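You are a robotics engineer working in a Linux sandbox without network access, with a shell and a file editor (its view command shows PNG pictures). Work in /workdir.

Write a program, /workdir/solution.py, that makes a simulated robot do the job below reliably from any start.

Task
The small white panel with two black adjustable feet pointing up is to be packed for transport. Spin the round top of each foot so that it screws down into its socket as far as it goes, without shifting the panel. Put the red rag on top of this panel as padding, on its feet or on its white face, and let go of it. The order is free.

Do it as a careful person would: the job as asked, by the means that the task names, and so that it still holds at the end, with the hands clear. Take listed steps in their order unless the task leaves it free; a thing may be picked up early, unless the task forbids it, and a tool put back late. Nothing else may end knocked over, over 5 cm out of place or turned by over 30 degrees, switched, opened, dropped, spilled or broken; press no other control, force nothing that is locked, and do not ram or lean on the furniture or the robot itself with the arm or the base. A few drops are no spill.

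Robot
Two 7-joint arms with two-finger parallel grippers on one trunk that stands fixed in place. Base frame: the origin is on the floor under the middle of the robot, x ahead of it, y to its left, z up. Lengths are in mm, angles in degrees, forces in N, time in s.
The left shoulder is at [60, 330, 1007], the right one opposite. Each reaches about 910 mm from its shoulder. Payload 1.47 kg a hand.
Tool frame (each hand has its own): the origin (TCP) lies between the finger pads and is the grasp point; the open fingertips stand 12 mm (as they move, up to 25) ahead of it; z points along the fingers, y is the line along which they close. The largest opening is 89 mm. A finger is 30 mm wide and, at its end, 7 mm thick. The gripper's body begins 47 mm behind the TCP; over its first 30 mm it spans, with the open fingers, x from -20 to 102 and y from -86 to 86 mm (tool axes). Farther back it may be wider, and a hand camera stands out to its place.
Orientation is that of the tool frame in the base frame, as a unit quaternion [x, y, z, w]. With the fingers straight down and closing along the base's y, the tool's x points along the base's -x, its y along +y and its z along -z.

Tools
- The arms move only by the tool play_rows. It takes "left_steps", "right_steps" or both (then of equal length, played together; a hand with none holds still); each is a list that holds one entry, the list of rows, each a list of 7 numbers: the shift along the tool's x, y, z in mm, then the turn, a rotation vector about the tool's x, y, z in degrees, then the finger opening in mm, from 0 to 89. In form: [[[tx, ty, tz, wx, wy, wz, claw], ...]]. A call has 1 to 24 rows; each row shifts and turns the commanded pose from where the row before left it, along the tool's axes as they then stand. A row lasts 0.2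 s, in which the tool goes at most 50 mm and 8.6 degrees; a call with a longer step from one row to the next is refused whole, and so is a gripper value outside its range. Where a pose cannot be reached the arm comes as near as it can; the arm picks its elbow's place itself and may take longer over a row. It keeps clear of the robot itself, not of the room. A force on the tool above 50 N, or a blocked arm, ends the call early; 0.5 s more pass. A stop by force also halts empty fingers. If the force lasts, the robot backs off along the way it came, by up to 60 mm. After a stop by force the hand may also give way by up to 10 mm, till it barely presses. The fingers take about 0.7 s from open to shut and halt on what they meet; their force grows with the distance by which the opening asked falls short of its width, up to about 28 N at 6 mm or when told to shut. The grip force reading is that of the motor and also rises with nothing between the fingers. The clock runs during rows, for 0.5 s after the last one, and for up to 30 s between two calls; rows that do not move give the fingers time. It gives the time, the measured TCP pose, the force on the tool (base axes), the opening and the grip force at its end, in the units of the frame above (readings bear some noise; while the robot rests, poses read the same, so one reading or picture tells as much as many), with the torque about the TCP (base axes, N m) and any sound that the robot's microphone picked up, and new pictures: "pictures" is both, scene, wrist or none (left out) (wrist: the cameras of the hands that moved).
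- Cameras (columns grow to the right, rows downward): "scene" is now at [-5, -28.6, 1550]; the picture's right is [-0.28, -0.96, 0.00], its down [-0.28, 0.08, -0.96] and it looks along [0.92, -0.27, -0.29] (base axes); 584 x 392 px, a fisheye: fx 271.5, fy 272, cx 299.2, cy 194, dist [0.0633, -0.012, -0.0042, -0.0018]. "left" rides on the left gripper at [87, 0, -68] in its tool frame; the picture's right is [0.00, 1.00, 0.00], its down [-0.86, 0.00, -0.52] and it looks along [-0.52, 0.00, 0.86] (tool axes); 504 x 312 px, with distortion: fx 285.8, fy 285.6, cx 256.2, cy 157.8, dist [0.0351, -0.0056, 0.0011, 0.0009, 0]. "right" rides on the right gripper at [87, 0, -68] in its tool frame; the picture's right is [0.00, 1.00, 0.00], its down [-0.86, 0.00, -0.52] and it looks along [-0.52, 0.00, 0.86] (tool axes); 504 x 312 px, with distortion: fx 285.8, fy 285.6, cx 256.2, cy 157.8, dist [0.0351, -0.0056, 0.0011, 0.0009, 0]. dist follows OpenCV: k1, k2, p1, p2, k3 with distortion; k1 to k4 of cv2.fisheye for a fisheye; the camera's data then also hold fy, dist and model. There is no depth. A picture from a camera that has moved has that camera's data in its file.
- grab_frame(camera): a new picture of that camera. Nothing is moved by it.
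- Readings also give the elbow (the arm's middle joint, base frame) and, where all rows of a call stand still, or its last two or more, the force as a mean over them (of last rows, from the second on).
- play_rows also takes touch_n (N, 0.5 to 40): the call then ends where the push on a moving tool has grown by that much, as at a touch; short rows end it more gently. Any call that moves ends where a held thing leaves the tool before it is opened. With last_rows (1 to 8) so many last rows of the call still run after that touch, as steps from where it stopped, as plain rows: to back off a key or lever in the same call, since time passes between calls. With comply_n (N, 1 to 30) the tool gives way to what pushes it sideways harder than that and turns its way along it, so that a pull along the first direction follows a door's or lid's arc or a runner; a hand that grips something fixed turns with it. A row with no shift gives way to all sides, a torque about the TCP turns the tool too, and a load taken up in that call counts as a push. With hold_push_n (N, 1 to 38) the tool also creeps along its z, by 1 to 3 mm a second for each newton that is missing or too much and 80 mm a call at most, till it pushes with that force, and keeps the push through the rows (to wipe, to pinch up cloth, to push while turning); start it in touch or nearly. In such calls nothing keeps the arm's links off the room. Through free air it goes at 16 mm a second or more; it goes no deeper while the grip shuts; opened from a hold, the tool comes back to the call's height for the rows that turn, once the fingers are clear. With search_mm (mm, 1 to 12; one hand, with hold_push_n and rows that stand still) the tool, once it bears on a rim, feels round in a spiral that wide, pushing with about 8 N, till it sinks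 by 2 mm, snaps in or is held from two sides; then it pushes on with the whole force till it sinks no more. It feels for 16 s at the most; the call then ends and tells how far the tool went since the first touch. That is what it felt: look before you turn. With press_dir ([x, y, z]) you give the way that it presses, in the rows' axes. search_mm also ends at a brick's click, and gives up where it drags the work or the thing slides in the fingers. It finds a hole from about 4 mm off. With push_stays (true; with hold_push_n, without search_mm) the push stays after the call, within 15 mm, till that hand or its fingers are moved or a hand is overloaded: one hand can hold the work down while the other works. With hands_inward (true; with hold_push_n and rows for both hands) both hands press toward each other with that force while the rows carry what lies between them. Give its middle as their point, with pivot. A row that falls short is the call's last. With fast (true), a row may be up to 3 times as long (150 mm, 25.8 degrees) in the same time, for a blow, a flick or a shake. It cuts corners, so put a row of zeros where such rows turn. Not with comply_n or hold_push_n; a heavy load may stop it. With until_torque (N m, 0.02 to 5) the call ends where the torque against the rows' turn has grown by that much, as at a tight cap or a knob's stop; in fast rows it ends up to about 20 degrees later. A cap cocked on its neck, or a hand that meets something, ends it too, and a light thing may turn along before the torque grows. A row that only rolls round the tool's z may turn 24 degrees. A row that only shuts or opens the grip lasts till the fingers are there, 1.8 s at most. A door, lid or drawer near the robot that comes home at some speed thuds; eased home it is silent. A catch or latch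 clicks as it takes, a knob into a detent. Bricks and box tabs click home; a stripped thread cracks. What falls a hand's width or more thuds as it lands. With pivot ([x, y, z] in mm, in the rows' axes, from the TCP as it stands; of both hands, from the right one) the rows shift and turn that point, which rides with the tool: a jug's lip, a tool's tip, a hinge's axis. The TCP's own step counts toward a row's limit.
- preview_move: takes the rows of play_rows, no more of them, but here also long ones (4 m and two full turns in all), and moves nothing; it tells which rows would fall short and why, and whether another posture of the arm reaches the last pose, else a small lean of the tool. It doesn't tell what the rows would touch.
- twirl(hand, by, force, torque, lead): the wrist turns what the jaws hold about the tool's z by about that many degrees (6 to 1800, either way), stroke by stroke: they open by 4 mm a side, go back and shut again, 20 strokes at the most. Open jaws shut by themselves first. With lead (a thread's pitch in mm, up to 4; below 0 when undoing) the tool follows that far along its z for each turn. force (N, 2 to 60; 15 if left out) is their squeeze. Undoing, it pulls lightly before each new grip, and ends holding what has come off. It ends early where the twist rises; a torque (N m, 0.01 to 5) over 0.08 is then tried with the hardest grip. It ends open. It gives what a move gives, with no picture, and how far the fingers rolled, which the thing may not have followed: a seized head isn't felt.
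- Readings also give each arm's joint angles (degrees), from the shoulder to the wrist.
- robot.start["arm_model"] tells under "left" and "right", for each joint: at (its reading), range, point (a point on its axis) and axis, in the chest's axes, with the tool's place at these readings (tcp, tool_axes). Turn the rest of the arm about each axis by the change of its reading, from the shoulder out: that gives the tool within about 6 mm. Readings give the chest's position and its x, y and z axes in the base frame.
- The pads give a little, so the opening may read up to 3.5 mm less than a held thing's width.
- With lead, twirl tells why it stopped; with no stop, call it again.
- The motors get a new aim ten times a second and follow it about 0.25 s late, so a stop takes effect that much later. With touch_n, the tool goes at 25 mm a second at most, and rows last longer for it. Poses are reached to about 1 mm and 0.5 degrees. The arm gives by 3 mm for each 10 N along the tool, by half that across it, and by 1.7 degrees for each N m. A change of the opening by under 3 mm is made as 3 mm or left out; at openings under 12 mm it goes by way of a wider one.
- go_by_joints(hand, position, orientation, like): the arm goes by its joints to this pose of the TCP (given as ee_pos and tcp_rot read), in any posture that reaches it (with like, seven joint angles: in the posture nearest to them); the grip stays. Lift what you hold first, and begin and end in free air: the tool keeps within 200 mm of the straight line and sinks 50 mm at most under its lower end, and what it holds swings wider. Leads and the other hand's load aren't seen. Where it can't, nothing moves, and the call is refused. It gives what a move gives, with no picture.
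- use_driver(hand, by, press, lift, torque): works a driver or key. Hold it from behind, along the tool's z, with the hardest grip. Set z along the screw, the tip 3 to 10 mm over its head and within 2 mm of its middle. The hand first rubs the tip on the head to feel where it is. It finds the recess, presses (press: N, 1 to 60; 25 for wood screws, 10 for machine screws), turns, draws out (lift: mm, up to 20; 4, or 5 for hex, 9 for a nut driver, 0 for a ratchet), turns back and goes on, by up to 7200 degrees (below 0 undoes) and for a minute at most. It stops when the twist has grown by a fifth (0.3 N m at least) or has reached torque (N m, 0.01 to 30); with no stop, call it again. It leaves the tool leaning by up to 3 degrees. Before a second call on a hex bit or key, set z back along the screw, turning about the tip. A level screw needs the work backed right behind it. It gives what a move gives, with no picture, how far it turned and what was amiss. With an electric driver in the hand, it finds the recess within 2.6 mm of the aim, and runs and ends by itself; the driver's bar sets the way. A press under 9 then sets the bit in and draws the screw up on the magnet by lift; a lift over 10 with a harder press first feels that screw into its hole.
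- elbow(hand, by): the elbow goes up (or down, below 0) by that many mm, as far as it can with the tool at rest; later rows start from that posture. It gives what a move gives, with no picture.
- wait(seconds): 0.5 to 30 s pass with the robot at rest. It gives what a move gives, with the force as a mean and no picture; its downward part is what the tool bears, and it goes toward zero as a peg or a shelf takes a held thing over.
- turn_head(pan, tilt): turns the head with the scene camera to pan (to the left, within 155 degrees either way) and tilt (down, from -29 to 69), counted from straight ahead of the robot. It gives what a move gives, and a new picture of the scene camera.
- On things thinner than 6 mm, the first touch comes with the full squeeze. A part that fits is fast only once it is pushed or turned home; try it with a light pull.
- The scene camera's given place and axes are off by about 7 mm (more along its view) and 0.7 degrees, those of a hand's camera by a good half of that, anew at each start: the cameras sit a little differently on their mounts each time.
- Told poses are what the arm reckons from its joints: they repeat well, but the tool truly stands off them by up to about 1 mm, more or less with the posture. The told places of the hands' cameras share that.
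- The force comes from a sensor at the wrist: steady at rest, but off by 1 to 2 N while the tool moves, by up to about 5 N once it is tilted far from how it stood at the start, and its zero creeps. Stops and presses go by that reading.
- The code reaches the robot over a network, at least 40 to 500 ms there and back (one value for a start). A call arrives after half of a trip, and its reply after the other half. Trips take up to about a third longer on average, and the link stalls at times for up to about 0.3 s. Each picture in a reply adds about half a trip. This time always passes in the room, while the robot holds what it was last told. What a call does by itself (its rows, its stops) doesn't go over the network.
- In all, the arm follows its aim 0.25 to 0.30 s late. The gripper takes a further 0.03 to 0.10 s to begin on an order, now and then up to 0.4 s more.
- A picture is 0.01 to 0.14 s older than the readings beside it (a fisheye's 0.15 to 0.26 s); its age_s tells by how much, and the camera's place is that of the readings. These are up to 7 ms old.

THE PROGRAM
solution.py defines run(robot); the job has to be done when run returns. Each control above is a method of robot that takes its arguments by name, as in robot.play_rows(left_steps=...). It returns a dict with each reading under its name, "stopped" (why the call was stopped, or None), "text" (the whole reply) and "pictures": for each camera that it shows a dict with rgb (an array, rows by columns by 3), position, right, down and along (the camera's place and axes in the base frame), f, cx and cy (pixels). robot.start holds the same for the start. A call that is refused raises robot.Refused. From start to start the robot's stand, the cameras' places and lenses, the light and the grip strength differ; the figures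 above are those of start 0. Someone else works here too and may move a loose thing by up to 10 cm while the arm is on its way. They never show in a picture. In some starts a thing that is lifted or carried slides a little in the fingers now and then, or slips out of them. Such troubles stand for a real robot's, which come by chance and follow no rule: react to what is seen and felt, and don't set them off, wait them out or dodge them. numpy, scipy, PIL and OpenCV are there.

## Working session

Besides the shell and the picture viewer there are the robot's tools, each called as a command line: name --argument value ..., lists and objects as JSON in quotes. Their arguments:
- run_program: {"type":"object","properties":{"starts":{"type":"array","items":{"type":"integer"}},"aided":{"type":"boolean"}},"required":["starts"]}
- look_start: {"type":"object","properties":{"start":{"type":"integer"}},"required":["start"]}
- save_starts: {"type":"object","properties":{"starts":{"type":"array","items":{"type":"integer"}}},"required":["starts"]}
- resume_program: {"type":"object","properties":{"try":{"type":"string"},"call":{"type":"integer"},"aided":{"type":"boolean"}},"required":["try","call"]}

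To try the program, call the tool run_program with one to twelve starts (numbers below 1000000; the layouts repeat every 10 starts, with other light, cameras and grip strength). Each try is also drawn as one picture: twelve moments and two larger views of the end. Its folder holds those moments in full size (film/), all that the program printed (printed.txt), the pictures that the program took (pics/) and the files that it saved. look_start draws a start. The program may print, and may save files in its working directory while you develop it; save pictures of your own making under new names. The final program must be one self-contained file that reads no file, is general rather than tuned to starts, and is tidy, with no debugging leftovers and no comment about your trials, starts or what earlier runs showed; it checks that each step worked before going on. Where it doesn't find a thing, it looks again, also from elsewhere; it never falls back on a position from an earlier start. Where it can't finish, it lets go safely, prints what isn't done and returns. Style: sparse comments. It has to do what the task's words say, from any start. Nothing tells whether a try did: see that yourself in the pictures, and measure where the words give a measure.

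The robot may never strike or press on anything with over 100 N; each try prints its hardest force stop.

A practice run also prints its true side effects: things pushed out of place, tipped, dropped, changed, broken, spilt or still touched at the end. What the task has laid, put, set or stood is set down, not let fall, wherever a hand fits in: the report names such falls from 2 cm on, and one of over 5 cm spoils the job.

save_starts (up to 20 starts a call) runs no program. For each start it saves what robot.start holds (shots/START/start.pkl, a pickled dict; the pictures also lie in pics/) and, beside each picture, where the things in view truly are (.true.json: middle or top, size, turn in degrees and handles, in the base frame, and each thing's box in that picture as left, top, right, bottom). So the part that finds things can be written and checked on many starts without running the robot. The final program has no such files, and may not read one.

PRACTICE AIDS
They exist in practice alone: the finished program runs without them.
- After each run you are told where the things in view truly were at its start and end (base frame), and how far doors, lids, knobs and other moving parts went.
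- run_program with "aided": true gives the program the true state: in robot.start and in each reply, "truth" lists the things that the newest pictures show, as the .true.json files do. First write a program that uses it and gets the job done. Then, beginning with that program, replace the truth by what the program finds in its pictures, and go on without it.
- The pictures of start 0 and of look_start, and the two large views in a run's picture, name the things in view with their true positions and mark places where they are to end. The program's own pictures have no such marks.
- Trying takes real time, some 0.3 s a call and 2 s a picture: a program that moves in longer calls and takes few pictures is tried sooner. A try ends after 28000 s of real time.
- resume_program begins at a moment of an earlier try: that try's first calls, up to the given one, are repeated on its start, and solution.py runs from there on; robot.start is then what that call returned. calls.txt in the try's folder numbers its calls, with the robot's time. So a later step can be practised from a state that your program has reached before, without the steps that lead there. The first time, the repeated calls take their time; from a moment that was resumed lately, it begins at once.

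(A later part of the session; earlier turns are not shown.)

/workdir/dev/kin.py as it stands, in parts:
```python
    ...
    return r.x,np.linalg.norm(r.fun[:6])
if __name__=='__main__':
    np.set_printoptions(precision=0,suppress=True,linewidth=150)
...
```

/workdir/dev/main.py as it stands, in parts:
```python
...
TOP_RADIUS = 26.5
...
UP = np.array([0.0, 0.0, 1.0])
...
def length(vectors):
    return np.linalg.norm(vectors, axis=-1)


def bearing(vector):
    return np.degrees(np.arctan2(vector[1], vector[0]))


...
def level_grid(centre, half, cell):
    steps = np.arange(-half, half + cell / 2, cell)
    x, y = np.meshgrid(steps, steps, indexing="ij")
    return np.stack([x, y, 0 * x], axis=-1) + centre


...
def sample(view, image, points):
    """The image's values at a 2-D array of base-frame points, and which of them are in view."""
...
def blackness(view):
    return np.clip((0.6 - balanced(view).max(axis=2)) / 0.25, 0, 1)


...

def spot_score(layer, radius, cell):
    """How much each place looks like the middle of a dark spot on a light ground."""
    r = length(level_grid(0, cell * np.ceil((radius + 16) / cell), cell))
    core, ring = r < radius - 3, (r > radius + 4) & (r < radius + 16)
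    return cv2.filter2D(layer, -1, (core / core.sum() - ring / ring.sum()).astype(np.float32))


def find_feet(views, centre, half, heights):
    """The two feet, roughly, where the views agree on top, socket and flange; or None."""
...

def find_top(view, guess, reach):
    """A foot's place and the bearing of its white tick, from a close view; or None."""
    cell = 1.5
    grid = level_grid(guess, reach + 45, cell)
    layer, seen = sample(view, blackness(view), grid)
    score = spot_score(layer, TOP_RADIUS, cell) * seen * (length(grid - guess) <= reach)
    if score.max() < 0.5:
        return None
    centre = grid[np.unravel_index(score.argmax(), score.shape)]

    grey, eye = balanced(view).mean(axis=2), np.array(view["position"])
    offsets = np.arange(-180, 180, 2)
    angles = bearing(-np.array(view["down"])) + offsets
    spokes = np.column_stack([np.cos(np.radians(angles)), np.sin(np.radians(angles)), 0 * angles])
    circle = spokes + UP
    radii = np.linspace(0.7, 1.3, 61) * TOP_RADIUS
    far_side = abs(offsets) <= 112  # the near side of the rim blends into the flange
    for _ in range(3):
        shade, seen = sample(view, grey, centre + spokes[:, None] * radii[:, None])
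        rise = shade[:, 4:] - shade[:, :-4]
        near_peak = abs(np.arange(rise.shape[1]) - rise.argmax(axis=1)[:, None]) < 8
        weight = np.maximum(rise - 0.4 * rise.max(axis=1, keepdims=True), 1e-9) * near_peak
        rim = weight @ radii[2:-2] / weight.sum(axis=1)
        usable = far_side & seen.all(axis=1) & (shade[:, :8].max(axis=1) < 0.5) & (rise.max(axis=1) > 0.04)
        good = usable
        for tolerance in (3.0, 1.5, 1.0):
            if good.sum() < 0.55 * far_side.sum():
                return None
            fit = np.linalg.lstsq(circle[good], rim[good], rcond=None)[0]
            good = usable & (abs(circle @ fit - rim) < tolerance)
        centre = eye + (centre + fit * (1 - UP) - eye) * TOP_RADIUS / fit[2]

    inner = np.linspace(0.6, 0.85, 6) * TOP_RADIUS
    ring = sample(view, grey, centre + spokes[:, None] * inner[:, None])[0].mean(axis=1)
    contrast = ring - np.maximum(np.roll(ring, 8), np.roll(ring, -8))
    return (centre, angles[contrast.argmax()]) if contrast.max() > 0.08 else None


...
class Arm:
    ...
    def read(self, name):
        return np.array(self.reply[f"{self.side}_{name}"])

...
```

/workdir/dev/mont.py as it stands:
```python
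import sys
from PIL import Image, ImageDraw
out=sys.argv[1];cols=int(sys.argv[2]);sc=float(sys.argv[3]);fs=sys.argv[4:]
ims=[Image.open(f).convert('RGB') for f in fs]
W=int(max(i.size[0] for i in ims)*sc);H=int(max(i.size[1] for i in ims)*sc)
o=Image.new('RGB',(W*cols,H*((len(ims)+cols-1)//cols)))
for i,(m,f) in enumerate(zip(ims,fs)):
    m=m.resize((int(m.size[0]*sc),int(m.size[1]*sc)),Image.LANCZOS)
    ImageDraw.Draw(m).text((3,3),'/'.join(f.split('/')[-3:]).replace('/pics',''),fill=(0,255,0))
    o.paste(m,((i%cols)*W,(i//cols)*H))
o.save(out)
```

run_program --starts '[0,1,2,3,4,5,6,7,8,9,10,11]' --aided true

```text
start 0: the program ran to its end; ended at 103 s after 68 calls; force stops 0; side effects: none; picture: runs/011_start0/film.png
truly, at the start (base frame, mm): left adjustable foot middle [645.0, -140.0, 1040.0], turned to 180.0 degrees (shut 0.0, open 720.0); right adjustable foot middle [815.0, -140.0, 1043.0], turned to 270.0 degrees (shut 0.0, open 720.0); red rag middle [754.0, 101.0, 943.0], its own corners [[759.0, 126.0, 926.0], [791.0, 63.0, 928.0], [832.0, 42.0, 926.0], [661.0, 124.0, 927.0]], 30% lying open; upturned base panel middle [730.0, -140.0, 963.0], turned 0.0 degrees; left leg thread middle [645.0, -140.0, 1003.0], slid to 5.0 (shut 0.0, open 20.0)
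truly, at the end (base frame, mm): left adjustable foot middle [645.0, -140.0, 1041.0], turned to 180.0 degrees (shut 0.0, open 720.0); right adjustable foot middle [815.0, -140.0, 1043.0], turned to 270.0 degrees (shut 0.0, open 720.0); red rag middle [725.0, -104.0, 964.0], its own corners [[707.0, -107.0, 945.0], [723.0, -161.0, 945.0], [766.0, -167.0, 944.0], [704.0, -19.0, 942.0]], 18% lying open; upturned base panel middle [730.0, -140.0, 963.0], turned 0.0 degrees; left leg thread middle [645.0, -140.0, 1003.0], slid to 5.0 (shut 0.0, open 20.0); black bubble wrap middle [672.0, 206.0, 867.0], its own corners [[374.0, 507.0, 726.0], [450.0, -248.0, 882.0], [1005.0, -180.0, 888.0], [874.0, 512.0, 700.0]], 84% lying open; right leg thread middle [815.0, -140.0, 1005.0], slid to 7.5 (shut 0.0, open 20.0)
truly, parts that move: left adjustable foot turns from 0 (shut) to 720 (open) degrees: 180 at the start, 180 to 180 on the way, 180 at the end; right adjustable foot turns from 0 (shut) to 720 (open) degrees: 270 at the start, 270 to 270 on the way, 270 at the end; left leg thread slides from 0 (shut) to 20 (open) mm: 5 at the start, 5 to 5 on the way, 5 at the end; right leg thread slides from 0 (shut) to 20 (open) mm: 7.5 at the start, 7.5 to 7.5 on the way, 7.5 at the end; end sliding window slides from 0 (shut) to 780 (open) mm: 0 at the start, 0 to 0 on the way, 0 at the end
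shift (-95, 0)
The rag lies on the panel.
result None

start 1: the program ran to its end; ended at 109 s after 70 calls; force stops 0; side effects: none; picture: runs/011_start1/film.png
truly, at the start (base frame, mm): left adjustable foot middle [695.0, -90.0, 1040.0], turned to 180.0 degrees (shut 0.0, open 720.0); right adjustable foot middle [865.0, -90.0, 1043.0], turned to 270.0 degrees (shut 0.0, open 720.0); red rag middle [804.0, 151.0, 943.0], its own corners [[809.0, 176.0, 926.0], [841.0, 113.0, 928.0], [882.0, 92.0, 926.0], [711.0, 174.0, 927.0]], 30% lying open; upturned base panel middle [780.0, -90.0, 963.0], turned 0.0 degrees
truly, at the end (base frame, mm): left adjustable foot middle [695.0, -90.0, 1041.0], turned to 180.0 degrees (shut 0.0, open 720.0); right adjustable foot middle [865.0, -90.0, 1043.0], turned to 270.0 degrees (shut 0.0, open 720.0); red rag middle [803.0, -67.0, 969.0], its own corners [[810.0, -46.0, 944.0], [842.0, -106.0, 959.0], [857.0, -67.0, 1003.0], [760.0, 21.0, 939.0]], 16% lying open; upturned base panel middle [780.0, -90.0, 963.0], turned 0.0 degrees; left leg thread middle [695.0, -90.0, 1003.0], slid to 5.0 (shut 0.0, open 20.0)
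truly, parts that move: left adjustable foot turns from 0 (shut) to 720 (open) degrees: 180 at the start, 180 to 180 on the way, 180 at the end; right adjustable foot turns from 0 (shut) to 720 (open) degrees: 270 at the start, 270 to 270 on the way, 270 at the end; left leg thread slides from 0 (shut) to 20 (open) mm: 5 at the start, 5 to 5 on the way, 5 at the end; right leg thread slides from 0 (shut) to 20 (open) mm: 7.5 at the start, 7.5 to 7.5 on the way, 7.5 at the end; end sliding window slides from 0 (shut) to 780 (open) mm: 0 at the start, 0 to 0 on the way, 0 at the end; door side light switch turns from -5 (shut) to 5 (open) degrees: 5 at the start, 5 to 5 on the way, 5 at the end
shift (95, 20)
The rag lies on the panel.
result None

start 2: the program ran to its end; ended at 103 s after 73 calls; force stops 0; side effects: none; picture: runs/011_start2/film.png
truly, at the start (base frame, mm): left adjustable foot middle [645.0, -90.0, 1040.0], turned to 180.0 degrees (shut 0.0, open 720.0); right adjustable foot middle [815.0, -90.0, 1043.0], turned to 270.0 degrees (shut 0.0, open 720.0); red rag middle [754.0, 151.0, 943.0], its own corners [[759.0, 176.0, 926.0], [791.0, 113.0, 928.0], [832.0, 92.0, 926.0], [661.0, 174.0, 927.0]], 30% lying open; upturned base panel middle [730.0, -90.0, 963.0], turned 0.0 degrees; left leg thread middle [645.0, -90.0, 1003.0], slid to 5.0 (shut 0.0, open 20.0)
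truly, at the end (base frame, mm): left adjustable foot middle [645.0, -90.0, 1041.0], turned to 180.0 degrees (shut 0.0, open 720.0); right adjustable foot middle [815.0, -90.0, 1043.0], turned to 270.0 degrees (shut 0.0, open 720.0); red rag middle [745.0, -57.0, 959.0], its own corners [[744.0, 17.0, 926.0], [765.0, -38.0, 944.0], [773.0, -153.0, 945.0], [708.0, -14.0, 944.0]], 25% lying open; upturned base panel middle [730.0, -90.0, 963.0], turned 0.0 degrees; left leg thread middle [645.0, -90.0, 1003.0], slid to 5.0 (shut 0.0, open 20.0); black bubble wrap middle [672.0, 256.0, 867.0], its own corners [[375.0, 557.0, 725.0], [450.0, -198.0, 882.0], [1005.0, -130.0, 888.0], [874.0, 563.0, 700.0]], 84% lying open
truly, parts that move: left adjustable foot turns from 0 (shut) to 720 (open) degrees: 180 at the start, 180 to 180 on the way, 180 at the end; right adjustable foot turns from 0 (shut) to 720 (open) degrees: 270 at the start, 270 to 270 on the way, 270 at the end; left leg thread slides from 0 (shut) to 20 (open) mm: 5 at the start, 5 to 5 on the way, 5 at the end; right leg thread slides from 0 (shut) to 20 (open) mm: 7.5 at the start, 7.5 to 7.5 on the way, 7.5 at the end; end sliding window slides from 0 (shut) to 780 (open) mm: 0 at the start, 0 to 0 on the way, 0 at the end
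off (0, -55)
Attempt 1: the rag does not lie well on the panel.
The rag lies on the panel.
result None

start 3: the program ran to its end; ended at 73 s after 49 calls; force stops 0; side effects: none; picture: runs/011_start3/film.png
truly, at the start (base frame, mm): left adjustable foot middle [645.0, -140.0, 1040.0], turned to 180.0 degrees (shut 0.0, open 720.0); right adjustable foot middle [815.0, -140.0, 1043.0], turned to 270.0 degrees (shut 0.0, open 720.0); red rag middle [754.0, 101.0, 943.0], its own corners [[759.0, 126.0, 926.0], [791.0, 62.0, 928.0], [832.0, 41.0, 926.0], [661.0, 124.0, 927.0]], 30% lying open; upturned base panel middle [730.0, -140.0, 963.0], turned 0.0 degrees; left leg thread middle [645.0, -140.0, 1003.0], slid to 5.0 (shut 0.0, open 20.0); black bubble wrap middle [672.0, 206.0, 867.0], its own corners [[375.0, 507.0, 725.0], [450.0, -248.0, 882.0], [1005.0, -180.0, 888.0], [874.0, 513.0, 700.0]], 84% lying open
truly, at the end (base frame, mm): left adjustable foot middle [645.0, -140.0, 1041.0], turned to 180.0 degrees (shut 0.0, open 720.0); right adjustable foot middle [815.0, -140.0, 1043.0], turned to 270.0 degrees (shut 0.0, open 720.0); red rag middle [740.0, -134.0, 961.0], its own corners [[751.0, -139.0, 944.0], [781.0, -208.0, 945.0], [777.0, -203.0, 946.0], [699.0, -50.0, 946.0]], 26% lying open; upturned base panel middle [730.0, -140.0, 963.0], turned 0.0 degrees; left leg thread middle [645.0, -140.0, 1003.0], slid to 5.0 (shut 0.0, open 20.0); black bubble wrap middle [672.0, 206.0, 867.0], its own corners [[375.0, 507.0, 725.0], [450.0, -248.0, 882.0], [1005.0, -180.0, 888.0], [874.0, 513.0, 700.0]], 84% lying open; right leg thread middle [815.0, -140.0, 1006.0], slid to 7.5 (shut 0.0, open 20.0)
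truly, parts that move: left adjustable foot turns from 0 (shut) to 720 (open) degrees: 180 at the start, 180 to 180 on the way, 180 at the end; right adjustable foot turns from 0 (shut) to 720 (open) degrees: 270 at the start, 270 to 270 on the way, 270 at the end; left leg thread slides from 0 (shut) to 20 (open) mm: 5 at the start, 5 to 5 on the way, 5 at the end; right leg thread slides from 0 (shut) to 20 (open) mm: 7.5 at the start, 7.5 to 7.5 on the way, 7.5 at the end; end sliding window slides from 0 (shut) to 780 (open) mm: 0 at the start, 0 to 0 on the way, 0 at the end; door side light switch turns from -5 (shut) to 5 (open) degrees: 5 at the start, 5 to 5 on the way, 5 at the end
off (0, 55)
The rag lies on the panel.
result None

start 4: the program ran to its end; ended at 108 s after 68 calls; force stops 0; side effects: none; picture: runs/011_start4/film.png
truly, at the start (base frame, mm): left adjustable foot middle [695.0, -90.0, 1040.0], turned to 180.0 degrees (shut 0.0, open 720.0); right adjustable foot middle [865.0, -90.0, 1043.0], turned to 270.0 degrees (shut 0.0, open 720.0); red rag middle [804.0, 151.0, 943.0], its own corners [[809.0, 176.0, 926.0], [841.0, 113.0, 928.0], [882.0, 92.0, 926.0], [711.0, 174.0, 927.0]], 30% lying open; upturned base panel middle [780.0, -90.0, 963.0], turned 0.0 degrees; left leg thread middle [695.0, -90.0, 1003.0], slid to 5.0 (shut 0.0, open 20.0)
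truly, at the end (base frame, mm): left adjustable foot middle [695.0, -90.0, 1041.0], turned to 180.0 degrees (shut 0.0, open 720.0); right adjustable foot middle [865.0, -90.0, 1043.0], turned to 270.0 degrees (shut 0.0, open 720.0); red rag middle [791.0, -63.0, 964.0], its own corners [[832.0, -46.0, 945.0], [808.0, -137.0, 948.0], [784.0, -143.0, 944.0], [774.0, 39.0, 926.0]], 28% lying open; upturned base panel middle [780.0, -90.0, 963.0], turned 0.0 degrees; left leg thread middle [695.0, -90.0, 1003.0], slid to 5.0 (shut 0.0, open 20.0)
truly, parts that move: left adjustable foot turns from 0 (shut) to 720 (open) degrees: 180 at the start, 180 to 180 on the way, 180 at the end; right adjustable foot turns from 0 (shut) to 720 (open) degrees: 270 at the start, 270 to 270 on the way, 270 at the end; left leg thread slides from 0 (shut) to 20 (open) mm: 5 at the start, 5 to 5 on the way, 5 at the end; right leg thread slides from 0 (shut) to 20 (open) mm: 7.5 at the start, 7.5 to 7.5 on the way, 7.5 at the end; end sliding window slides from 0 (shut) to 780 (open) mm: 0 at the start, 0 to 0 on the way, 0 at the end; door side light switch turns from -5 (shut) to 5 (open) degrees: 5 at the start, 5 to 5 on the way, 5 at the end
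shift (0, 100)
The rag lies on the panel.
result None

start 5: the program ran to its end; ended at 97 s after 61 calls; force stops 0; side effects: none; picture: runs/011_start5/film.png
truly, at the start (base frame, mm): left adjustable foot middle [645.0, -90.0, 1040.0], turned to 180.0 degrees (shut 0.0, open 720.0); right adjustable foot middle [815.0, -90.0, 1043.0], turned to 270.0 degrees (shut 0.0, open 720.0); red rag middle [754.0, 151.0, 943.0], its own corners [[759.0, 176.0, 926.0], [791.0, 112.0, 928.0], [832.0, 91.0, 926.0], [661.0, 174.0, 927.0]], 30% lying open; upturned base panel middle [730.0, -90.0, 963.0], turned 0.0 degrees; left leg thread middle [645.0, -90.0, 1003.0], slid to 5.0 (shut 0.0, open 20.0)
truly, at the end (base frame, mm): left adjustable foot middle [645.0, -90.0, 1040.0], turned to 180.0 degrees (shut 0.0, open 720.0); right adjustable foot middle [815.0, -90.0, 1043.0], turned to 270.0 degrees (shut 0.0, open 720.0); red rag middle [737.0, -67.0, 961.0], its own corners [[788.0, -55.0, 947.0], [733.0, -126.0, 954.0], [738.0, -149.0, 944.0], [721.0, 37.0, 926.0]], 27% lying open; upturned base panel middle [730.0, -90.0, 963.0], turned 0.0 degrees; left leg thread middle [645.0, -90.0, 1003.0], slid to 5.0 (shut 0.0, open 20.0); black bubble wrap middle [672.0, 256.0, 867.0], its own corners [[375.0, 557.0, 725.0], [450.0, -198.0, 882.0], [1005.0, -130.0, 888.0], [874.0, 563.0, 700.0]], 84% lying open
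truly, parts that move: left adjustable foot turns from 0 (shut) to 720 (open) degrees: 180 at the start, 180 to 180 on the way, 180 at the end; right adjustable foot turns from 0 (shut) to 720 (open) degrees: 270 at the start, 270 to 270 on the way, 270 at the end; left leg thread slides from 0 (shut) to 20 (open) mm: 5 at the start, 5 to 5 on the way, 5 at the end; right leg thread slides from 0 (shut) to 20 (open) mm: 7.5 at the start, 7.5 to 7.5 on the way, 7.5 at the end; end sliding window slides from 0 (shut) to 780 (open) mm: 0 at the start, 0 to 0 on the way, 0 at the end
off (55, 0)
Attempt 1: the rag is not under the hand.
The rag lies on the panel.
result None

start 6: the program ran to its end; ended at 131 s after 73 calls; force stops 0; side effects: none; picture: runs/011_start6/film.png
truly, at the start (base frame, mm): left adjustable foot middle [645.0, -140.0, 1040.0], turned to 180.0 degrees (shut 0.0, open 720.0); right adjustable foot middle [815.0, -140.0, 1043.0], turned to 270.0 degrees (shut 0.0, open 720.0); red rag middle [754.0, 101.0, 943.0], its own corners [[759.0, 126.0, 926.0], [791.0, 63.0, 928.0], [832.0, 42.0, 926.0], [661.0, 124.0, 927.0]], 30% lying open; upturned base panel middle [730.0, -140.0, 963.0], turned 0.0 degrees; left leg thread middle [645.0, -140.0, 1003.0], slid to 5.0 (shut 0.0, open 20.0)
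truly, at the end (base frame, mm): left adjustable foot middle [645.0, -140.0, 1041.0], turned to 180.0 degrees (shut 0.0, open 720.0); right adjustable foot middle [815.0, -140.0, 1043.0], turned to 270.0 degrees (shut 0.0, open 720.0); red rag middle [740.0, -109.0, 967.0], its own corners [[727.0, -93.0, 951.0], [771.0, -85.0, 944.0], [740.0, -73.0, 944.0], [719.0, -50.0, 955.0]], 16% lying open; upturned base panel middle [730.0, -140.0, 963.0], turned 0.0 degrees; left leg thread middle [645.0, -140.0, 1003.0], slid to 5.0 (shut 0.0, open 20.0); black bubble wrap middle [672.0, 206.0, 867.0], its own corners [[375.0, 507.0, 725.0], [450.0, -248.0, 882.0], [1005.0, -180.0, 888.0], [874.0, 513.0, 700.0]], 84% lying open; right leg thread middle [815.0, -140.0, 1006.0], slid to 7.5 (shut 0.0, open 20.0)
truly, parts that move: left adjustable foot turns from 0 (shut) to 720 (open) degrees: 180 at the start, 180 to 180 on the way, 180 at the end; right adjustable foot turns from 0 (shut) to 720 (open) degrees: 270 at the start, 270 to 270 on the way, 270 at the end; left leg thread slides from 0 (shut) to 20 (open) mm: 5 at the start, 5 to 5 on the way, 5 at the end; right leg thread slides from 0 (shut) to 20 (open) mm: 7.5 at the start, 7.5 to 7.5 on the way, 7.5 at the end; end sliding window slides from 0 (shut) to 780 (open) mm: 0 at the start, 0 to 0 on the way, 0 at the end
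off (-55, 0)
Attempt 1: the rag does not lie well on the panel.
The rag lies on the panel.
result None

start 7: the program ran to its end; ended at 124 s after 68 calls; force stops 0; side effects: none; picture: runs/011_start7/film.png
truly, at the start (base frame, mm): left adjustable foot middle [695.0, -90.0, 1040.0], turned to 180.0 degrees (shut 0.0, open 720.0); right adjustable foot middle [865.0, -90.0, 1043.0], turned to 270.0 degrees (shut 0.0, open 720.0); red rag middle [804.0, 151.0, 943.0], its own corners [[809.0, 176.0, 926.0], [841.0, 112.0, 928.0], [882.0, 91.0, 926.0], [711.0, 174.0, 927.0]], 30% lying open; upturned base panel middle [780.0, -90.0, 963.0], turned 0.0 degrees; left leg thread middle [695.0, -90.0, 1003.0], slid to 5.0 (shut 0.0, open 20.0)
truly, at the end (base frame, mm): left adjustable foot middle [695.0, -90.0, 1041.0], turned to 180.0 degrees (shut 0.0, open 720.0); right adjustable foot middle [865.0, -90.0, 1043.0], turned to 270.0 degrees (shut 0.0, open 720.0); red rag middle [809.0, -63.0, 963.0], its own corners [[837.0, -10.0, 944.0], [833.0, -119.0, 958.0], [845.0, -128.0, 944.0], [788.0, 19.0, 946.0]], 22% lying open; upturned base panel middle [780.0, -90.0, 963.0], turned 0.0 degrees; left leg thread middle [695.0, -90.0, 1003.0], slid to 5.0 (shut 0.0, open 20.0)
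truly, parts that move: left adjustable foot turns from 0 (shut) to 720 (open) degrees: 180 at the start, 180 to 180 on the way, 180 at the end; right adjustable foot turns from 0 (shut) to 720 (open) degrees: 270 at the start, 270 to 270 on the way, 270 at the end; left leg thread slides from 0 (shut) to 20 (open) mm: 5 at the start, 5 to 5 on the way, 5 at the end; right leg thread slides from 0 (shut) to 20 (open) mm: 7.5 at the start, 7.5 to 7.5 on the way, 7.5 at the end; end sliding window slides from 0 (shut) to 780 (open) mm: 0 at the start, 0 to 0 on the way, 0 at the end
shift (20, -75)
The rag lies on the panel.
result None

start 8: the program ran to its end; ended at 106 s after 74 calls; force stops 0; side effects: none; picture: runs/011_start8/film.png
truly, at the start (base frame, mm): left adjustable foot middle [645.0, -90.0, 1040.0], turned to 180.0 degrees (shut 0.0, open 720.0); right adjustable foot middle [815.0, -90.0, 1043.0], turned to 270.0 degrees (shut 0.0, open 720.0); red rag middle [754.0, 151.0, 943.0], its own corners [[759.0, 176.0, 926.0], [791.0, 112.0, 928.0], [832.0, 91.0, 926.0], [661.0, 174.0, 927.0]], 30% lying open; upturned base panel middle [730.0, -90.0, 963.0], turned 0.0 degrees; left leg thread middle [645.0, -90.0, 1003.0], slid to 5.0 (shut 0.0, open 20.0)
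truly, at the end (base frame, mm): left adjustable foot middle [645.0, -90.0, 1041.0], turned to 180.0 degrees (shut 0.0, open 720.0); right adjustable foot middle [815.0, -90.0, 1043.0], turned to 270.0 degrees (shut 0.0, open 720.0); red rag middle [744.0, -66.0, 966.0], its own corners [[736.0, -59.0, 945.0], [713.0, -92.0, 945.0], [778.0, -148.0, 944.0], [726.0, 30.0, 943.0]], 20% lying open; upturned base panel middle [730.0, -90.0, 963.0], turned 0.0 degrees; left leg thread middle [645.0, -90.0, 1003.0], slid to 5.0 (shut 0.0, open 20.0); black bubble wrap middle [672.0, 256.0, 867.0], its own corners [[375.0, 557.0, 725.0], [450.0, -198.0, 882.0], [1005.0, -130.0, 888.0], [874.0, 563.0, 700.0]], 84% lying open
truly, parts that move: left adjustable foot turns from 0 (shut) to 720 (open) degrees: 180 at the start, 180 to 180 on the way, 180 at the end; right adjustable foot turns from 0 (shut) to 720 (open) degrees: 270 at the start, 270 to 270 on the way, 270 at the end; left leg thread slides from 0 (shut) to 20 (open) mm: 5 at the start, 5 to 5 on the way, 5 at the end; right leg thread slides from 0 (shut) to 20 (open) mm: 7.5 at the start, 7.5 to 7.5 on the way, 7.5 at the end; end sliding window slides from 0 (shut) to 780 (open) mm: 0 at the start, 0 to 0 on the way, 0 at the end
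slip 0.0
Attempt 1: the rag slipped out on the way.
The rag lies on the panel.
result None

start 9: the program crashed; ended at 11 s after 7 calls; force stops 0; side effects: none; picture: runs/011_start9/film.png
truly, at the start (base frame, mm): left adjustable foot middle [645.0, -140.0, 1040.0], turned to 180.0 degrees (shut 0.0, open 720.0); right adjustable foot middle [815.0, -140.0, 1043.0], turned to 270.0 degrees (shut 0.0, open 720.0); red rag middle [754.0, 101.0, 943.0], its own corners [[759.0, 126.0, 926.0], [791.0, 62.0, 928.0], [832.0, 41.0, 926.0], [661.0, 124.0, 927.0]], 30% lying open; upturned base panel middle [730.0, -140.0, 963.0], turned 0.0 degrees; left leg thread middle [645.0, -140.0, 1003.0], slid to 5.0 (shut 0.0, open 20.0)
truly, at the end (base frame, mm): left adjustable foot middle [645.0, -140.0, 1040.0], turned to 180.0 degrees (shut 0.0, open 720.0); right adjustable foot middle [815.0, -140.0, 1043.0], turned to 270.0 degrees (shut 0.0, open 720.0); red rag middle [754.0, 101.0, 943.0], its own corners [[759.0, 126.0, 926.0], [791.0, 62.0, 928.0], [832.0, 41.0, 926.0], [661.0, 124.0, 927.0]], 30% lying open; upturned base panel middle [730.0, -140.0, 963.0], turned 0.0 degrees; left leg thread middle [645.0, -140.0, 1003.0], slid to 5.0 (shut 0.0, open 20.0); right leg thread middle [815.0, -140.0, 1005.0], slid to 7.5 (shut 0.0, open 20.0); white door leaf middle [752.0, 83.0, 899.0], turned -80.0 degrees; white door leaf middle [765.0, 93.0, 917.0], turned -78.0 degrees; black bubble wrap middle [672.0, 206.0, 867.0], its own corners [[375.0, 507.0, 725.0], [450.0, -248.0, 882.0], [1005.0, -180.0, 888.0], [874.0, 513.0, 700.0]], 84% lying open
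truly, parts that move: left adjustable foot turns from 0 (shut) to 720 (open) degrees: 180 at the start, 180 to 180 on the way, 180 at the end; right adjustable foot turns from 0 (shut) to 720 (open) degrees: 270 at the start, 270 to 270 on the way, 270 at the end; left leg thread slides from 0 (shut) to 20 (open) mm: 5 at the start, 5 to 5 on the way, 5 at the end; right leg thread slides from 0 (shut) to 20 (open) mm: 7.5 at the start, 7.5 to 7.5 on the way, 7.5 at the end
slip 0.45
Traceback (most recent call last):
  File "solution.py", line 646, in run
    _run(_Proxy(robot))
    ~~~~^^^^^^^^^^^^^^^
  File "solution.py", line 661, in _run
    t = Turner(job.arms[0], job.feet[i]); t.approach(); job.feet[i] = t.top - 6 * UP; job.arms[0].withdraw(OPEN)
                                          ~~~~~~~~~~^^
  File "solution.py", line 317, in approach
    self.top, tick = self.measure(45)
                     ~~~~~~~~~~~~^^^^
  File "solution.py", line 305, in measure
    raise Failed("a foot is not where it was seen")
<run_path>.Failed: a foot is not where it was seen

start 10: the program ran to its end; ended at 106 s after 73 calls; force stops 0; side effects: none; picture: runs/011_start10/film.png
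truly, at the start (base frame, mm): left adjustable foot middle [645.0, -140.0, 1040.0], turned to 180.0 degrees (shut 0.0, open 720.0); right adjustable foot middle [815.0, -140.0, 1043.0], turned to 270.0 degrees (shut 0.0, open 720.0); red rag middle [754.0, 101.0, 943.0], its own corners [[759.0, 126.0, 926.0], [791.0, 63.0, 928.0], [832.0, 42.0, 926.0], [661.0, 124.0, 927.0]], 30% lying open; upturned base panel middle [730.0, -140.0, 963.0], turned 0.0 degrees; left leg thread middle [645.0, -140.0, 1003.0], slid to 5.0 (shut 0.0, open 20.0)
truly, at the end (base frame, mm): left adjustable foot middle [645.0, -140.0, 1041.0], turned to 180.0 degrees (shut 0.0, open 720.0); right adjustable foot middle [815.0, -140.0, 1043.0], turned to 270.0 degrees (shut 0.0, open 720.0); red rag middle [755.0, -168.0, 962.0], its own corners [[723.0, -124.0, 945.0], [801.0, -152.0, 964.0], [798.0, -113.0, 989.0], [672.0, -223.0, 946.0]], 23% lying open; upturned base panel middle [730.0, -140.0, 963.0], turned 0.0 degrees; left leg thread middle [645.0, -140.0, 1003.0], slid to 5.0 (shut 0.0, open 20.0); black bubble wrap middle [672.0, 206.0, 867.0], its own corners [[375.0, 507.0, 725.0], [450.0, -248.0, 882.0], [1005.0, -180.0, 888.0], [874.0, 513.0, 700.0]], 84% lying open; right leg thread middle [815.0, -140.0, 1006.0], slid to 7.5 (shut 0.0, open 20.0)
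truly, parts that move: left adjustable foot turns from 0 (shut) to 720 (open) degrees: 180 at the start, 180 to 180 on the way, 180 at the end; right adjustable foot turns from 0 (shut) to 720 (open) degrees: 270 at the start, 270 to 270 on the way, 270 at the end; left leg thread slides from 0 (shut) to 20 (open) mm: 5 at the start, 5 to 5 on the way, 5 at the end; right leg thread slides from 0 (shut) to 20 (open) mm: 7.5 at the start, 7.5 to 7.5 on the way, 7.5 at the end; end sliding window slides from 0 (shut) to 780 (open) mm: 0 at the start, 0 to 0 on the way, 0 at the end
slip 0.7
Attempt 1: the rag slipped out on the way.
The rag lies on the panel.
result None

start 11: the program ran to its end; ended at 82 s after 54 calls; force stops 0; side effects: none; picture: runs/011_start11/film.png
truly, at the start (base frame, mm): left adjustable foot middle [695.0, -90.0, 1040.0], turned to 180.0 degrees (shut 0.0, open 720.0); right adjustable foot middle [865.0, -90.0, 1043.0], turned to 270.0 degrees (shut 0.0, open 720.0); red rag middle [804.0, 151.0, 943.0], its own corners [[809.0, 176.0, 926.0], [841.0, 113.0, 928.0], [882.0, 92.0, 926.0], [711.0, 174.0, 927.0]], 30% lying open; upturned base panel middle [780.0, -90.0, 963.0], turned 0.0 degrees; left leg thread middle [695.0, -90.0, 1003.0], slid to 5.0 (shut 0.0, open 20.0)
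truly, at the end (base frame, mm): left adjustable foot middle [695.0, -90.0, 1041.0], turned to 180.0 degrees (shut 0.0, open 720.0); right adjustable foot middle [865.0, -90.0, 1043.0], turned to 270.0 degrees (shut 0.0, open 720.0); red rag middle [791.0, -56.0, 958.0], its own corners [[837.0, -34.0, 945.0], [806.0, -117.0, 954.0], [809.0, -141.0, 944.0], [753.0, 42.0, 927.0]], 30% lying open; upturned base panel middle [780.0, -90.0, 963.0], turned 0.0 degrees; left leg thread middle [695.0, -90.0, 1003.0], slid to 5.0 (shut 0.0, open 20.0)
truly, parts that move: left adjustable foot turns from 0 (shut) to 720 (open) degrees: 180 at the start, 180 to 180 on the way, 180 at the end; right adjustable foot turns from 0 (shut) to 720 (open) degrees: 270 at the start, 270 to 270 on the way, 270 at the end; left leg thread slides from 0 (shut) to 20 (open) mm: 5 at the start, 5 to 5 on the way, 5 at the end; right leg thread slides from 0 (shut) to 20 (open) mm: 7.5 at the start, 7.5 to 7.5 on the way, 7.5 at the end; end sliding window slides from 0 (shut) to 780 (open) mm: 0 at the start, 0 to 0 on the way, 0 at the end
slip 1.0
The rag lies on the panel.
result None
```

```bash
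cd /workdir; ls runs/011_start9/pics/*.png; grep -v '^        ' runs/011_start9/log.txt | cut -c1-150; python3 dev/mont.py /tmp/m.png 2 1.3 $(ls runs/011_start9/pics/*.png | tail -4); cat runs/011_start9/pics/008_right.json | head -c 900
```

```text
runs/011_start9/pics/000_left.png
runs/011_start9/pics/000_right.png
runs/011_start9/pics/000_scene.png
runs/011_start9/pics/004_scene.png
runs/011_start9/pics/005_right.png
runs/011_start9/pics/006_left.png
runs/011_start9/pics/008_right.png
1 t2.6 _run>locate_feet>outlooks>park>swing go_by_joints r [479.6, -299.9, 1249.7] y27.1 p21.0 F[0.3, 0.2, -0.1] T[-0.01, 0.01, -0.01] w88.8 J[20, -49
2 t5.4 _run>locate_feet>outlooks>park>swing go_by_joints l [479.6, 300.7, 1250.2] y-26.9 p21.0 F[0.5, 0.1, 0.4] T[0.06, 0.1, -0.02] w88.8 J[20, -49, -
3 t6.8 _run>locate_feet>outlooks turn_head r [479.7, -299.7, 1249.7] y27.1 p21.1 F[0.1, -0.1, -0.1] T[0.0, -0.01, 0.02] w88.8 J[20, -49, -16, 142, 30,
4 tNone _run>locate_feet>outlooks>picture grab_frame
5 tNone _run>locate_feet>outlooks>picture grab_frame
6 t10.8 _run>approach>swing go_by_joints r [554.7, -167.9, 1143.2] y17.8 p50.1 F[0.1, -0.1, 0.2] T[0.01, 0.03, 0.03] w88.8 J[18, -19, 1, 125, 0, 34, 0
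7 tNone _run>approach>measure>picture grab_frame
{"position": [576.1, -160.2, 1250.4], "right": [0.3098, -0.9508, 0.0018], "down": [-0.9393, -0.3064, -0.154], "along": [0.1471, 0.0461, -0.988], "f": 285.8, "cx": 256.2, "cy": 157.8, "fy": 285.6, "dist": [0.0351, -0.0056, 0.0011, 0.0009, 0], "model": "radial", "age_s": 0.106}
```

View /tmp/m.png

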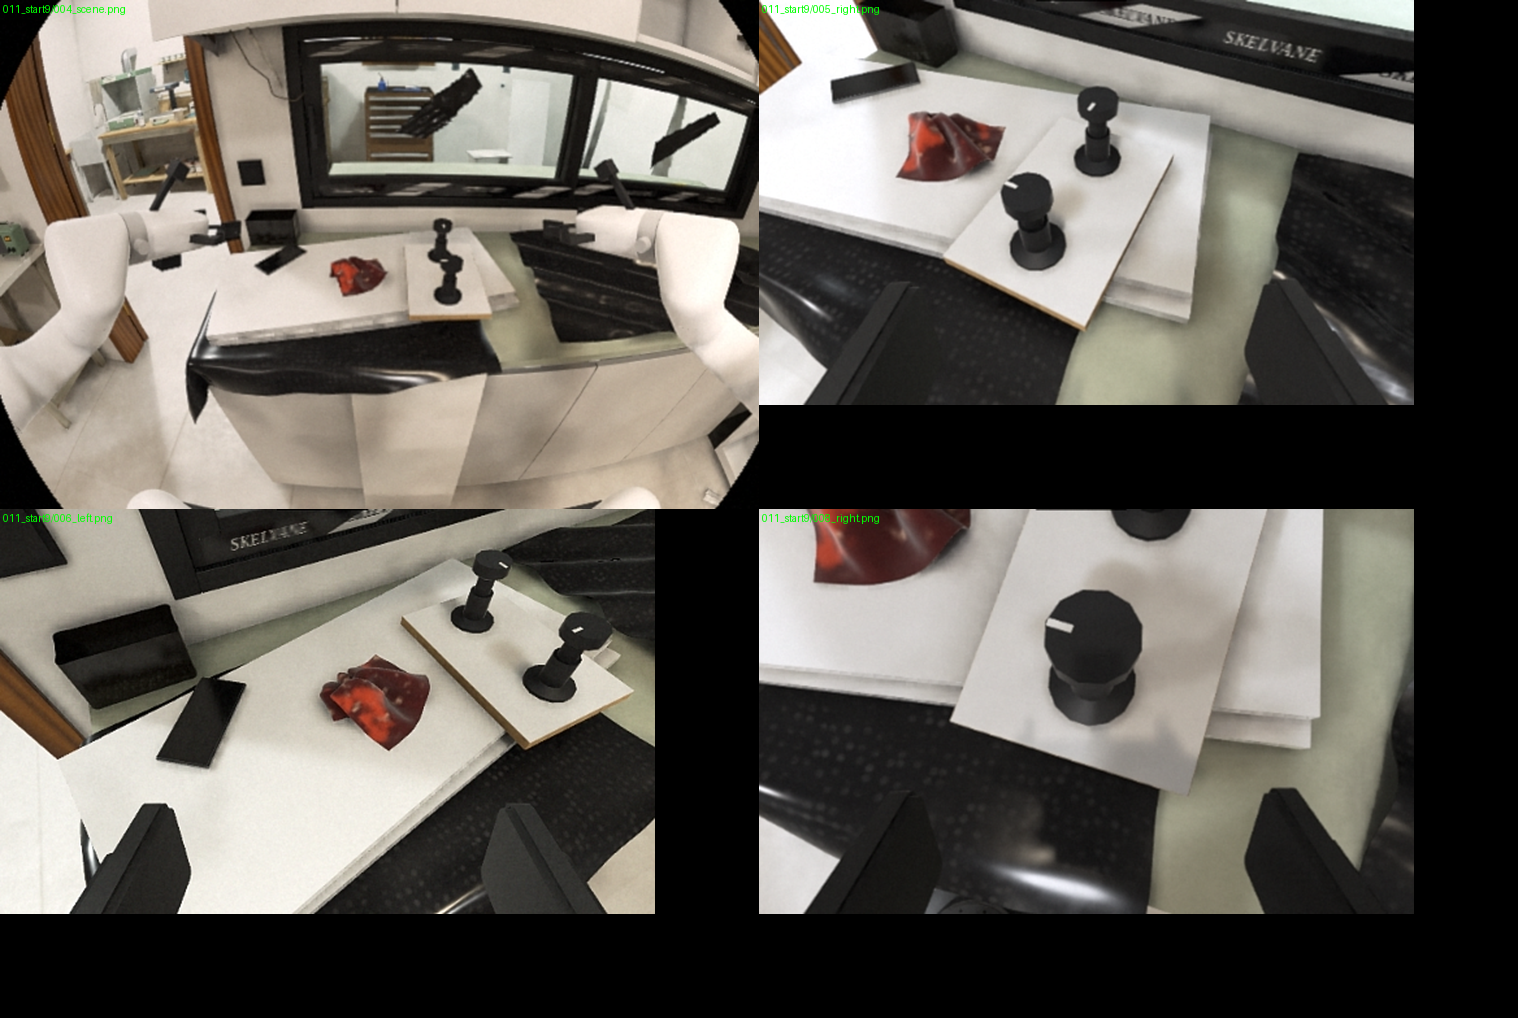

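```bash
cd /workdir; cat > dev/t3.py <<'EOF'
import sys,json,re,numpy as np
sys.path.insert(0,'dev')
from PIL import Image
import main as M
def load(p):
    v=json.load(open(p[:-4]+'.json')); v['rgb']=np.array(Image.open(p).convert('RGB')); return v
if __name__=='__main__':
    d='runs/011_start9/pics/'
    views=[load(d+n) for n in ('004_scene.png','005_right.png','006_left.png')]
    feet=M.find_feet(views,np.array([700.,0,0]),450,np.arange(820.,1200,8)); print(feet)
    g=feet[np.argmin(feet[:,0])]
    src=open('dev/main.py').read()
    src=src.replace("    if score.max() < 0.5:","    print('score',score.max(),grid[np.unravel_index(score.argmax(), score.shape)])\n    if score.max() < 0.5:")
    src=src.replace("            if good.sum() < 0.55","            print('good',good.sum(),usable.sum(),far_side.sum(),centre)\n            if good.sum() < 0.55")
    src=src.replace("    return (centre, angles","    print('contrast',contrast.max())\n    return (centre, angles")
    ns={}; exec(src,ns)
    print(ns['find_top'](load(d+'008_right.png'),g,45))
EOF
python3 dev/t3.py
```

```text
[[ 640. -140. 1044.]
 [ 815. -140. 1044.]]
score 0.7480391 [ 628. -143. 1044.]
good 71 71 113 [ 628. -143. 1044.]
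good 57 71 113 [ 628. -143. 1044.]
None
```

```bash
cd /workdir; python3 - <<'EOF'
s = open('dev/main.py').read()
def rep(a, b):
    global s
    assert s.count(a) == 1, (s.count(a), a)
    s = s.replace(a, b)
rep('''def spot_score(layer, radius, cell):
    """How much each place looks like the middle of a dark spot on a light ground."""
    r = length(level_grid(0, cell * np.ceil((radius + 16) / cell), cell))
    core, ring = r < radius - 3, (r > radius + 4) & (r < radius + 16)
''', '''def spot_score(layer, radius, cell, side=UP):
    """How much each place looks like the middle of a dark spot with light ground on that side."""
    offsets = level_grid(0, cell * np.ceil((radius + 16) / cell), cell)
    r = length(offsets)
    core, ring = r < radius - 3, (r > radius + 4) & (r < radius + 16) & (offsets @ side >= 0)
''')
rep('''    layer, seen = sample(view, blackness(view), grid)
    score = spot_score(layer, TOP_RADIUS, cell) * seen * (length(grid - guess) <= reach)
''', '''    layer, seen = sample(view, blackness(view), grid)
    away = -np.array(view["down"])  # the near side of the rim blends into the flange
    score = spot_score(layer, TOP_RADIUS, cell, away) * seen * (length(grid - guess) <= reach)
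''')
rep('''bearing(-np.array(view["down"])) + offsets''', '''bearing(away) + offsets''')
rep('''    far_side = abs(offsets) <= 112  # the near side of the rim blends into the flange
''', '''    far_side = abs(offsets) <= 112
''')
open('dev/main.py', 'w').write(s)
EOF
cat > dev/t4.py <<'EOF'
import sys,glob,re,numpy as np,importlib
sys.path.insert(0,'dev')
from t3 import load
from multiprocessing import Pool
import cv2; cv2.setNumThreads(1)
LAY={0:(730,-140),3:(730,-140),6:(730,-140),9:(730,-140),1:(780,-90),4:(780,-90),7:(780,-90),2:(730,-90),5:(730,-90),8:(730,-90)}
def one(a):
    p,mod=a; M=importlib.import_module(mod)
    s=int(re.search(r'start(\d+)',p).group(1)); v=load(p)
    if v['along'][2]>-0.85 or '/000_' in p: return []
    c=np.array([*LAY[s%10],1049.]); feet=[c+[-85,0,0],c+[85,0,0]]
    P=np.array(v['position']); f=min(feet,key=lambda f:np.linalg.norm(np.cross(f-P,v['along'])))
    d=np.linalg.norm(f-P); far=d>180
    if d>260: return []
    rng=np.random.default_rng(s); out=[]
    for k in range(6):
        g=f+rng.uniform(-1,1,3)*([22,22,20] if far else [9,9,10])
        r=M.find_top(v,g,45 if far else 20)
        out.append((far,p,None if r is None else r[0]-f))
    return out
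if __name__=='__main__':
    ps=sorted(glob.glob('runs/00[79]_*/pics/*_right.png')+glob.glob('runs/01[0-9]_*/pics/*_right.png'))
    for mod in sys.argv[1:]:
        with Pool(4) as pool: R=sum(pool.map(one,[(p,mod) for p in ps]),[])
        for far in (True,False):
            rs=[r for r in R if r[0]==far]; ok=np.array([r[2] for r in rs if r[2] is not None])
            by={}
            for r in rs:
                if r[2] is not None: by.setdefault(r[1],[]).append(r[2])
            spread=np.max([np.ptp(x,axis=0) for x in by.values()],axis=0)
            print(mod,'far' if far else 'near',len(rs),'fail',len(rs)-len(ok),'min',ok.min(0).round(1),'max',ok.max(0).round(1),'spread',spread.round(2),sorted({r[1][5:] for r in rs if r[2] is None})[:4])
EOF
nproc; time python3 dev/t4.py main_v2 main
```

```text
2
main_v2 far 246 fail 39 min [-27.8 -10.9 -34.9] max [20.4 31.  11.1] spread [26.99  8.5  35.36] ['007_start1/pics/008_right.png', '009_start21/pics/008_right.png', '009_start22/pics/008_right.png', '009_start23/pics/008_right.png']
main_v2 near 1236 fail 6 min [-5.3 -6.2 -6.6] max [ 8.2  4.6 10.5] spread [0.06 0.04 0.21] ['011_start10/pics/069_right.png']
main far 246 fail 4 min [ -3.9  -6.6 -34.9] max [20.4 31.  11.1] spread [0.02 0.01 0.03] ['011_start10/pics/066_right.png']
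main near 1236 fail 6 min [-5.3 -6.2 -6.6] max [ 8.2  4.6 10.5] spread [0.06 0.04 0.21] ['011_start10/pics/069_right.png']
real	1m1.984s
user	1m54.148s
sys	0m7.715s
```

```bash
cd /workdir; python3 - <<'EOF'
src=open('dev/main.py').read()
src=src.replace("    if score.max() < 0.5:","    LOG['score']=score.max();LOG['good']=1\n    if score.max() < 0.5:")
src=src.replace("            if good.sum() < 0.55","            LOG['good']=min(LOG['good'],good.sum()/far_side.sum())\n            if good.sum() < 0.55")
src=src.replace("    return (centre, angles","    LOG['contrast']=contrast.max()\n    return (centre, angles")
open('/tmp/main_log.py','w').write(src+"\nLOG={}\n")
EOF
cat > /tmp/t5.py <<'EOF'
import sys,glob,re,numpy as np
sys.path[:0]=['dev','/tmp']
import t4, main_log
from multiprocessing import Pool
def f(p):
    r=t4.one((p,'main_log'))
    return [(x[0],p,x[2],dict(main_log.LOG)) for x in r[-1:]]
ps=sorted(glob.glob('runs/00[79]_*/pics/*_right.png')+glob.glob('runs/01[0-9]_*/pics/*_right.png'))
ps=[p for p in ps if not ('011_start10' in p and int(p.split('/')[-1][:3])>40)]
with Pool(2) as pool: R=sum(pool.map(f,ps),[])
for far in (True,False):
    rs=[r for r in R if r[0]==far]; e=np.array([r[2] for r in rs])
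    print(far,len(rs),e.min(0).round(1),e.max(0).round(1),{k:round(float(min(r[3][k] for r in rs)),2) for k in ('score','good','contrast')})
EOF
python3 /tmp/t5.py; grep -v '^        ' runs/011_start10/log.txt | tail -n +36 | grep -v tNone | sed -E 's/ F\[.*\] w/ w/; s/_run>//' | cut -c1-150
```

```text
True 40 [-3.9 -6.6 -6.6] [ 4.9  5.4 11.1] {'score': 0.96, 'good': 0.92, 'contrast': 0.57}
False 205 [-5.3 -6.2 -6.6] [ 8.2  4.6 10.5] {'score': 0.81, 'good': 0.92, 'contrast': 0.32}
36 t52.8 move_rag>pinch_rag play_rows l [744.4, 91.7, 959.3] y-19.8 p57.9 w8.7 J[20, 30, -1, 90, 1, 28, -1]
37 t54.7 move_rag play_rows l [744.5, 91.6, 1036.3] y-19.6 p58.1 w8.4 J[20, 27, -1, 82, 1, 39, 0]
39 t57.8 move_rag>slip play_rows l [739.3, -42.0, 1037.3] y-58.1 p46.6 w8.1 J[9, 39, 23, 70, 16, 37, -43]
40 t59.1 move_rag>slip>grip play_rows l [739.2, -42.1, 1037.5] y-58.2 p46.4 w35.3 J[9, 39, 23, 70, 16, 37, -43]
41 t60.3 move_rag>slip play_rows l [739.2, -42.1, 1037.5] y-58.2 p46.4 w35.3 J[9, 39, 23, 70, 16, 37, -43]
42 t61.6 move_rag>slip>grip play_rows l [739.2, -42.1, 1037.5] y-58.0 p46.5 w0.0 J[9, 39, 23, 70, 16, 37, -43]
43 t63.2 move_rag>slip>carry_rag play_rows l [736.6, -100.3, 1038.6] y-72.6 p42.3 w0.0 J[11, 52, 30, 52, 15, 48, -56]
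46 t64.8 move_rag>withdraw>grip play_rows l [736.8, -99.9, 1038.1] y-72.6 p42.3 w34.7 J[11, 52, 30, 52, 15, 47, -56]
47 t67.2 move_rag>withdraw play_rows l [721.6, -50.3, 1155.1] y-72.4 p42.4 w34.7 J[8, 45, 30, 44, 15, 62, -52]
48 t68.1 locate_rag>outlooks>park>swing>move play_rows r [480.0, -300.1, 1249.8] y27.0 p21.0 w88.8 J[20, -49, -16, 142, 30, 24, -46]
49 t71.0 locate_rag>outlooks>park>swing go_by_joints l [479.6, 300.1, 1249.8] y-27.0 p20.7 w34.7 J[20, -49, -16, 142, 31, 23, -47]
50 t72.4 locate_rag>outlooks>park>swing>move play_rows l [480.7, 300.0, 1250.3] y-26.9 p21.3 w88.8 J[20, -49, -16, 142, 30, 24, -46]
51 t73.5 locate_rag>outlooks turn_head r [480.2, -299.9, 1250.6] y27.0 p21.0 w88.8 J[20, -49, -16, 142, 30, 24, -46]
54 t77.3 move_rag>pinch_rag>swing go_by_joints r [679.1, -22.3, 1105.7] y-16.8 p57.8 w88.8 J[59, 32, -39, 68, -3, 63, 46]
56 t79.3 move_rag>pinch_rag>move play_rows r [732.5, -40.6, 988.2] y-15.7 p58.2 w59.9 J[51, 41, -35, 73, 0, 48, 44]
58 t81.3 move_rag>pinch_rag play_rows r [732.8, -39.7, 972.7] y-15.8 p58.1 w59.9 J[52, 42, -34, 74, 0, 46, 45] STOP stopped in row 6 (right hand): the
59 t83.9 move_rag>pinch_rag play_rows r [726.6, -38.8, 982.0] y-16.0 p58.1 w8.4 J[52, 40, -35, 75, 0, 46, 45]
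60 t85.3 move_rag play_rows r [726.9, -39.1, 1037.6] y-16.0 p58.2 w8.4 J[51, 39, -34, 67, 0, 55, 44]
62 t87.2 move_rag>carry_rag>move play_rows r [726.9, -38.7, 1067.8] y-16.1 p58.2 w8.4 J[50, 39, -34, 62, 0, 60, 42]
63 t91.5 move_rag>carry_rag play_rows r [751.1, -182.8, 1067.9] y51.9 p47.9 w8.1 J[6, 25, -1, 81, 41, 50, -67]
64 t92.5 move_rag>carry_rag>move play_rows r [750.5, -184.4, 1038.6] y51.9 p47.9 w8.1 J[5, 26, 0, 84, 42, 47, -70]
65 t96.0 move_rag play_rows r [751.3, -184.0, 982.0] y51.8 p47.8 w8.4 J[4, 28, 2, 89, 46, 41, -76] STOP stopped in row 12 (right hand): the force on t
66 t97.3 move_rag>withdraw>grip play_rows r [751.4, -183.8, 981.5] y51.8 p47.8 w35.3 J[4, 28, 2, 89, 46, 41, -76]
67 t99.7 move_rag>withdraw play_rows r [722.9, -219.9, 1103.3] y51.7 p47.9 w35.3 J[2, 18, -1, 85, 40, 55, -68]
68 t101.9 locate_rag>outlooks>park>swing go_by_joints r [479.7, -299.9, 1249.5] y26.8 p21.1 w35.3 J[20, -49, -16, 142, 30, 24, -46]
69 t103.3 locate_rag>outlooks>park>swing>move play_rows r [479.9, -299.9, 1250.2] y27.1 p21.0 w88.8 J[20, -49, -16, 142, 30, 24, -46]
70 t104.1 locate_rag>outlooks>park>swing>move play_rows l [479.3, 299.9, 1250.1] y-26.9 p21.3 w88.8 J[20, -49, -16, 142, 30, 24, -46]
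71 t105.2 locate_rag>outlooks turn_head r [479.9, -299.9, 1250.3] y27.1 p21.0 w88.8 J[20, -49, -16, 142, 30, 24, -46]
```

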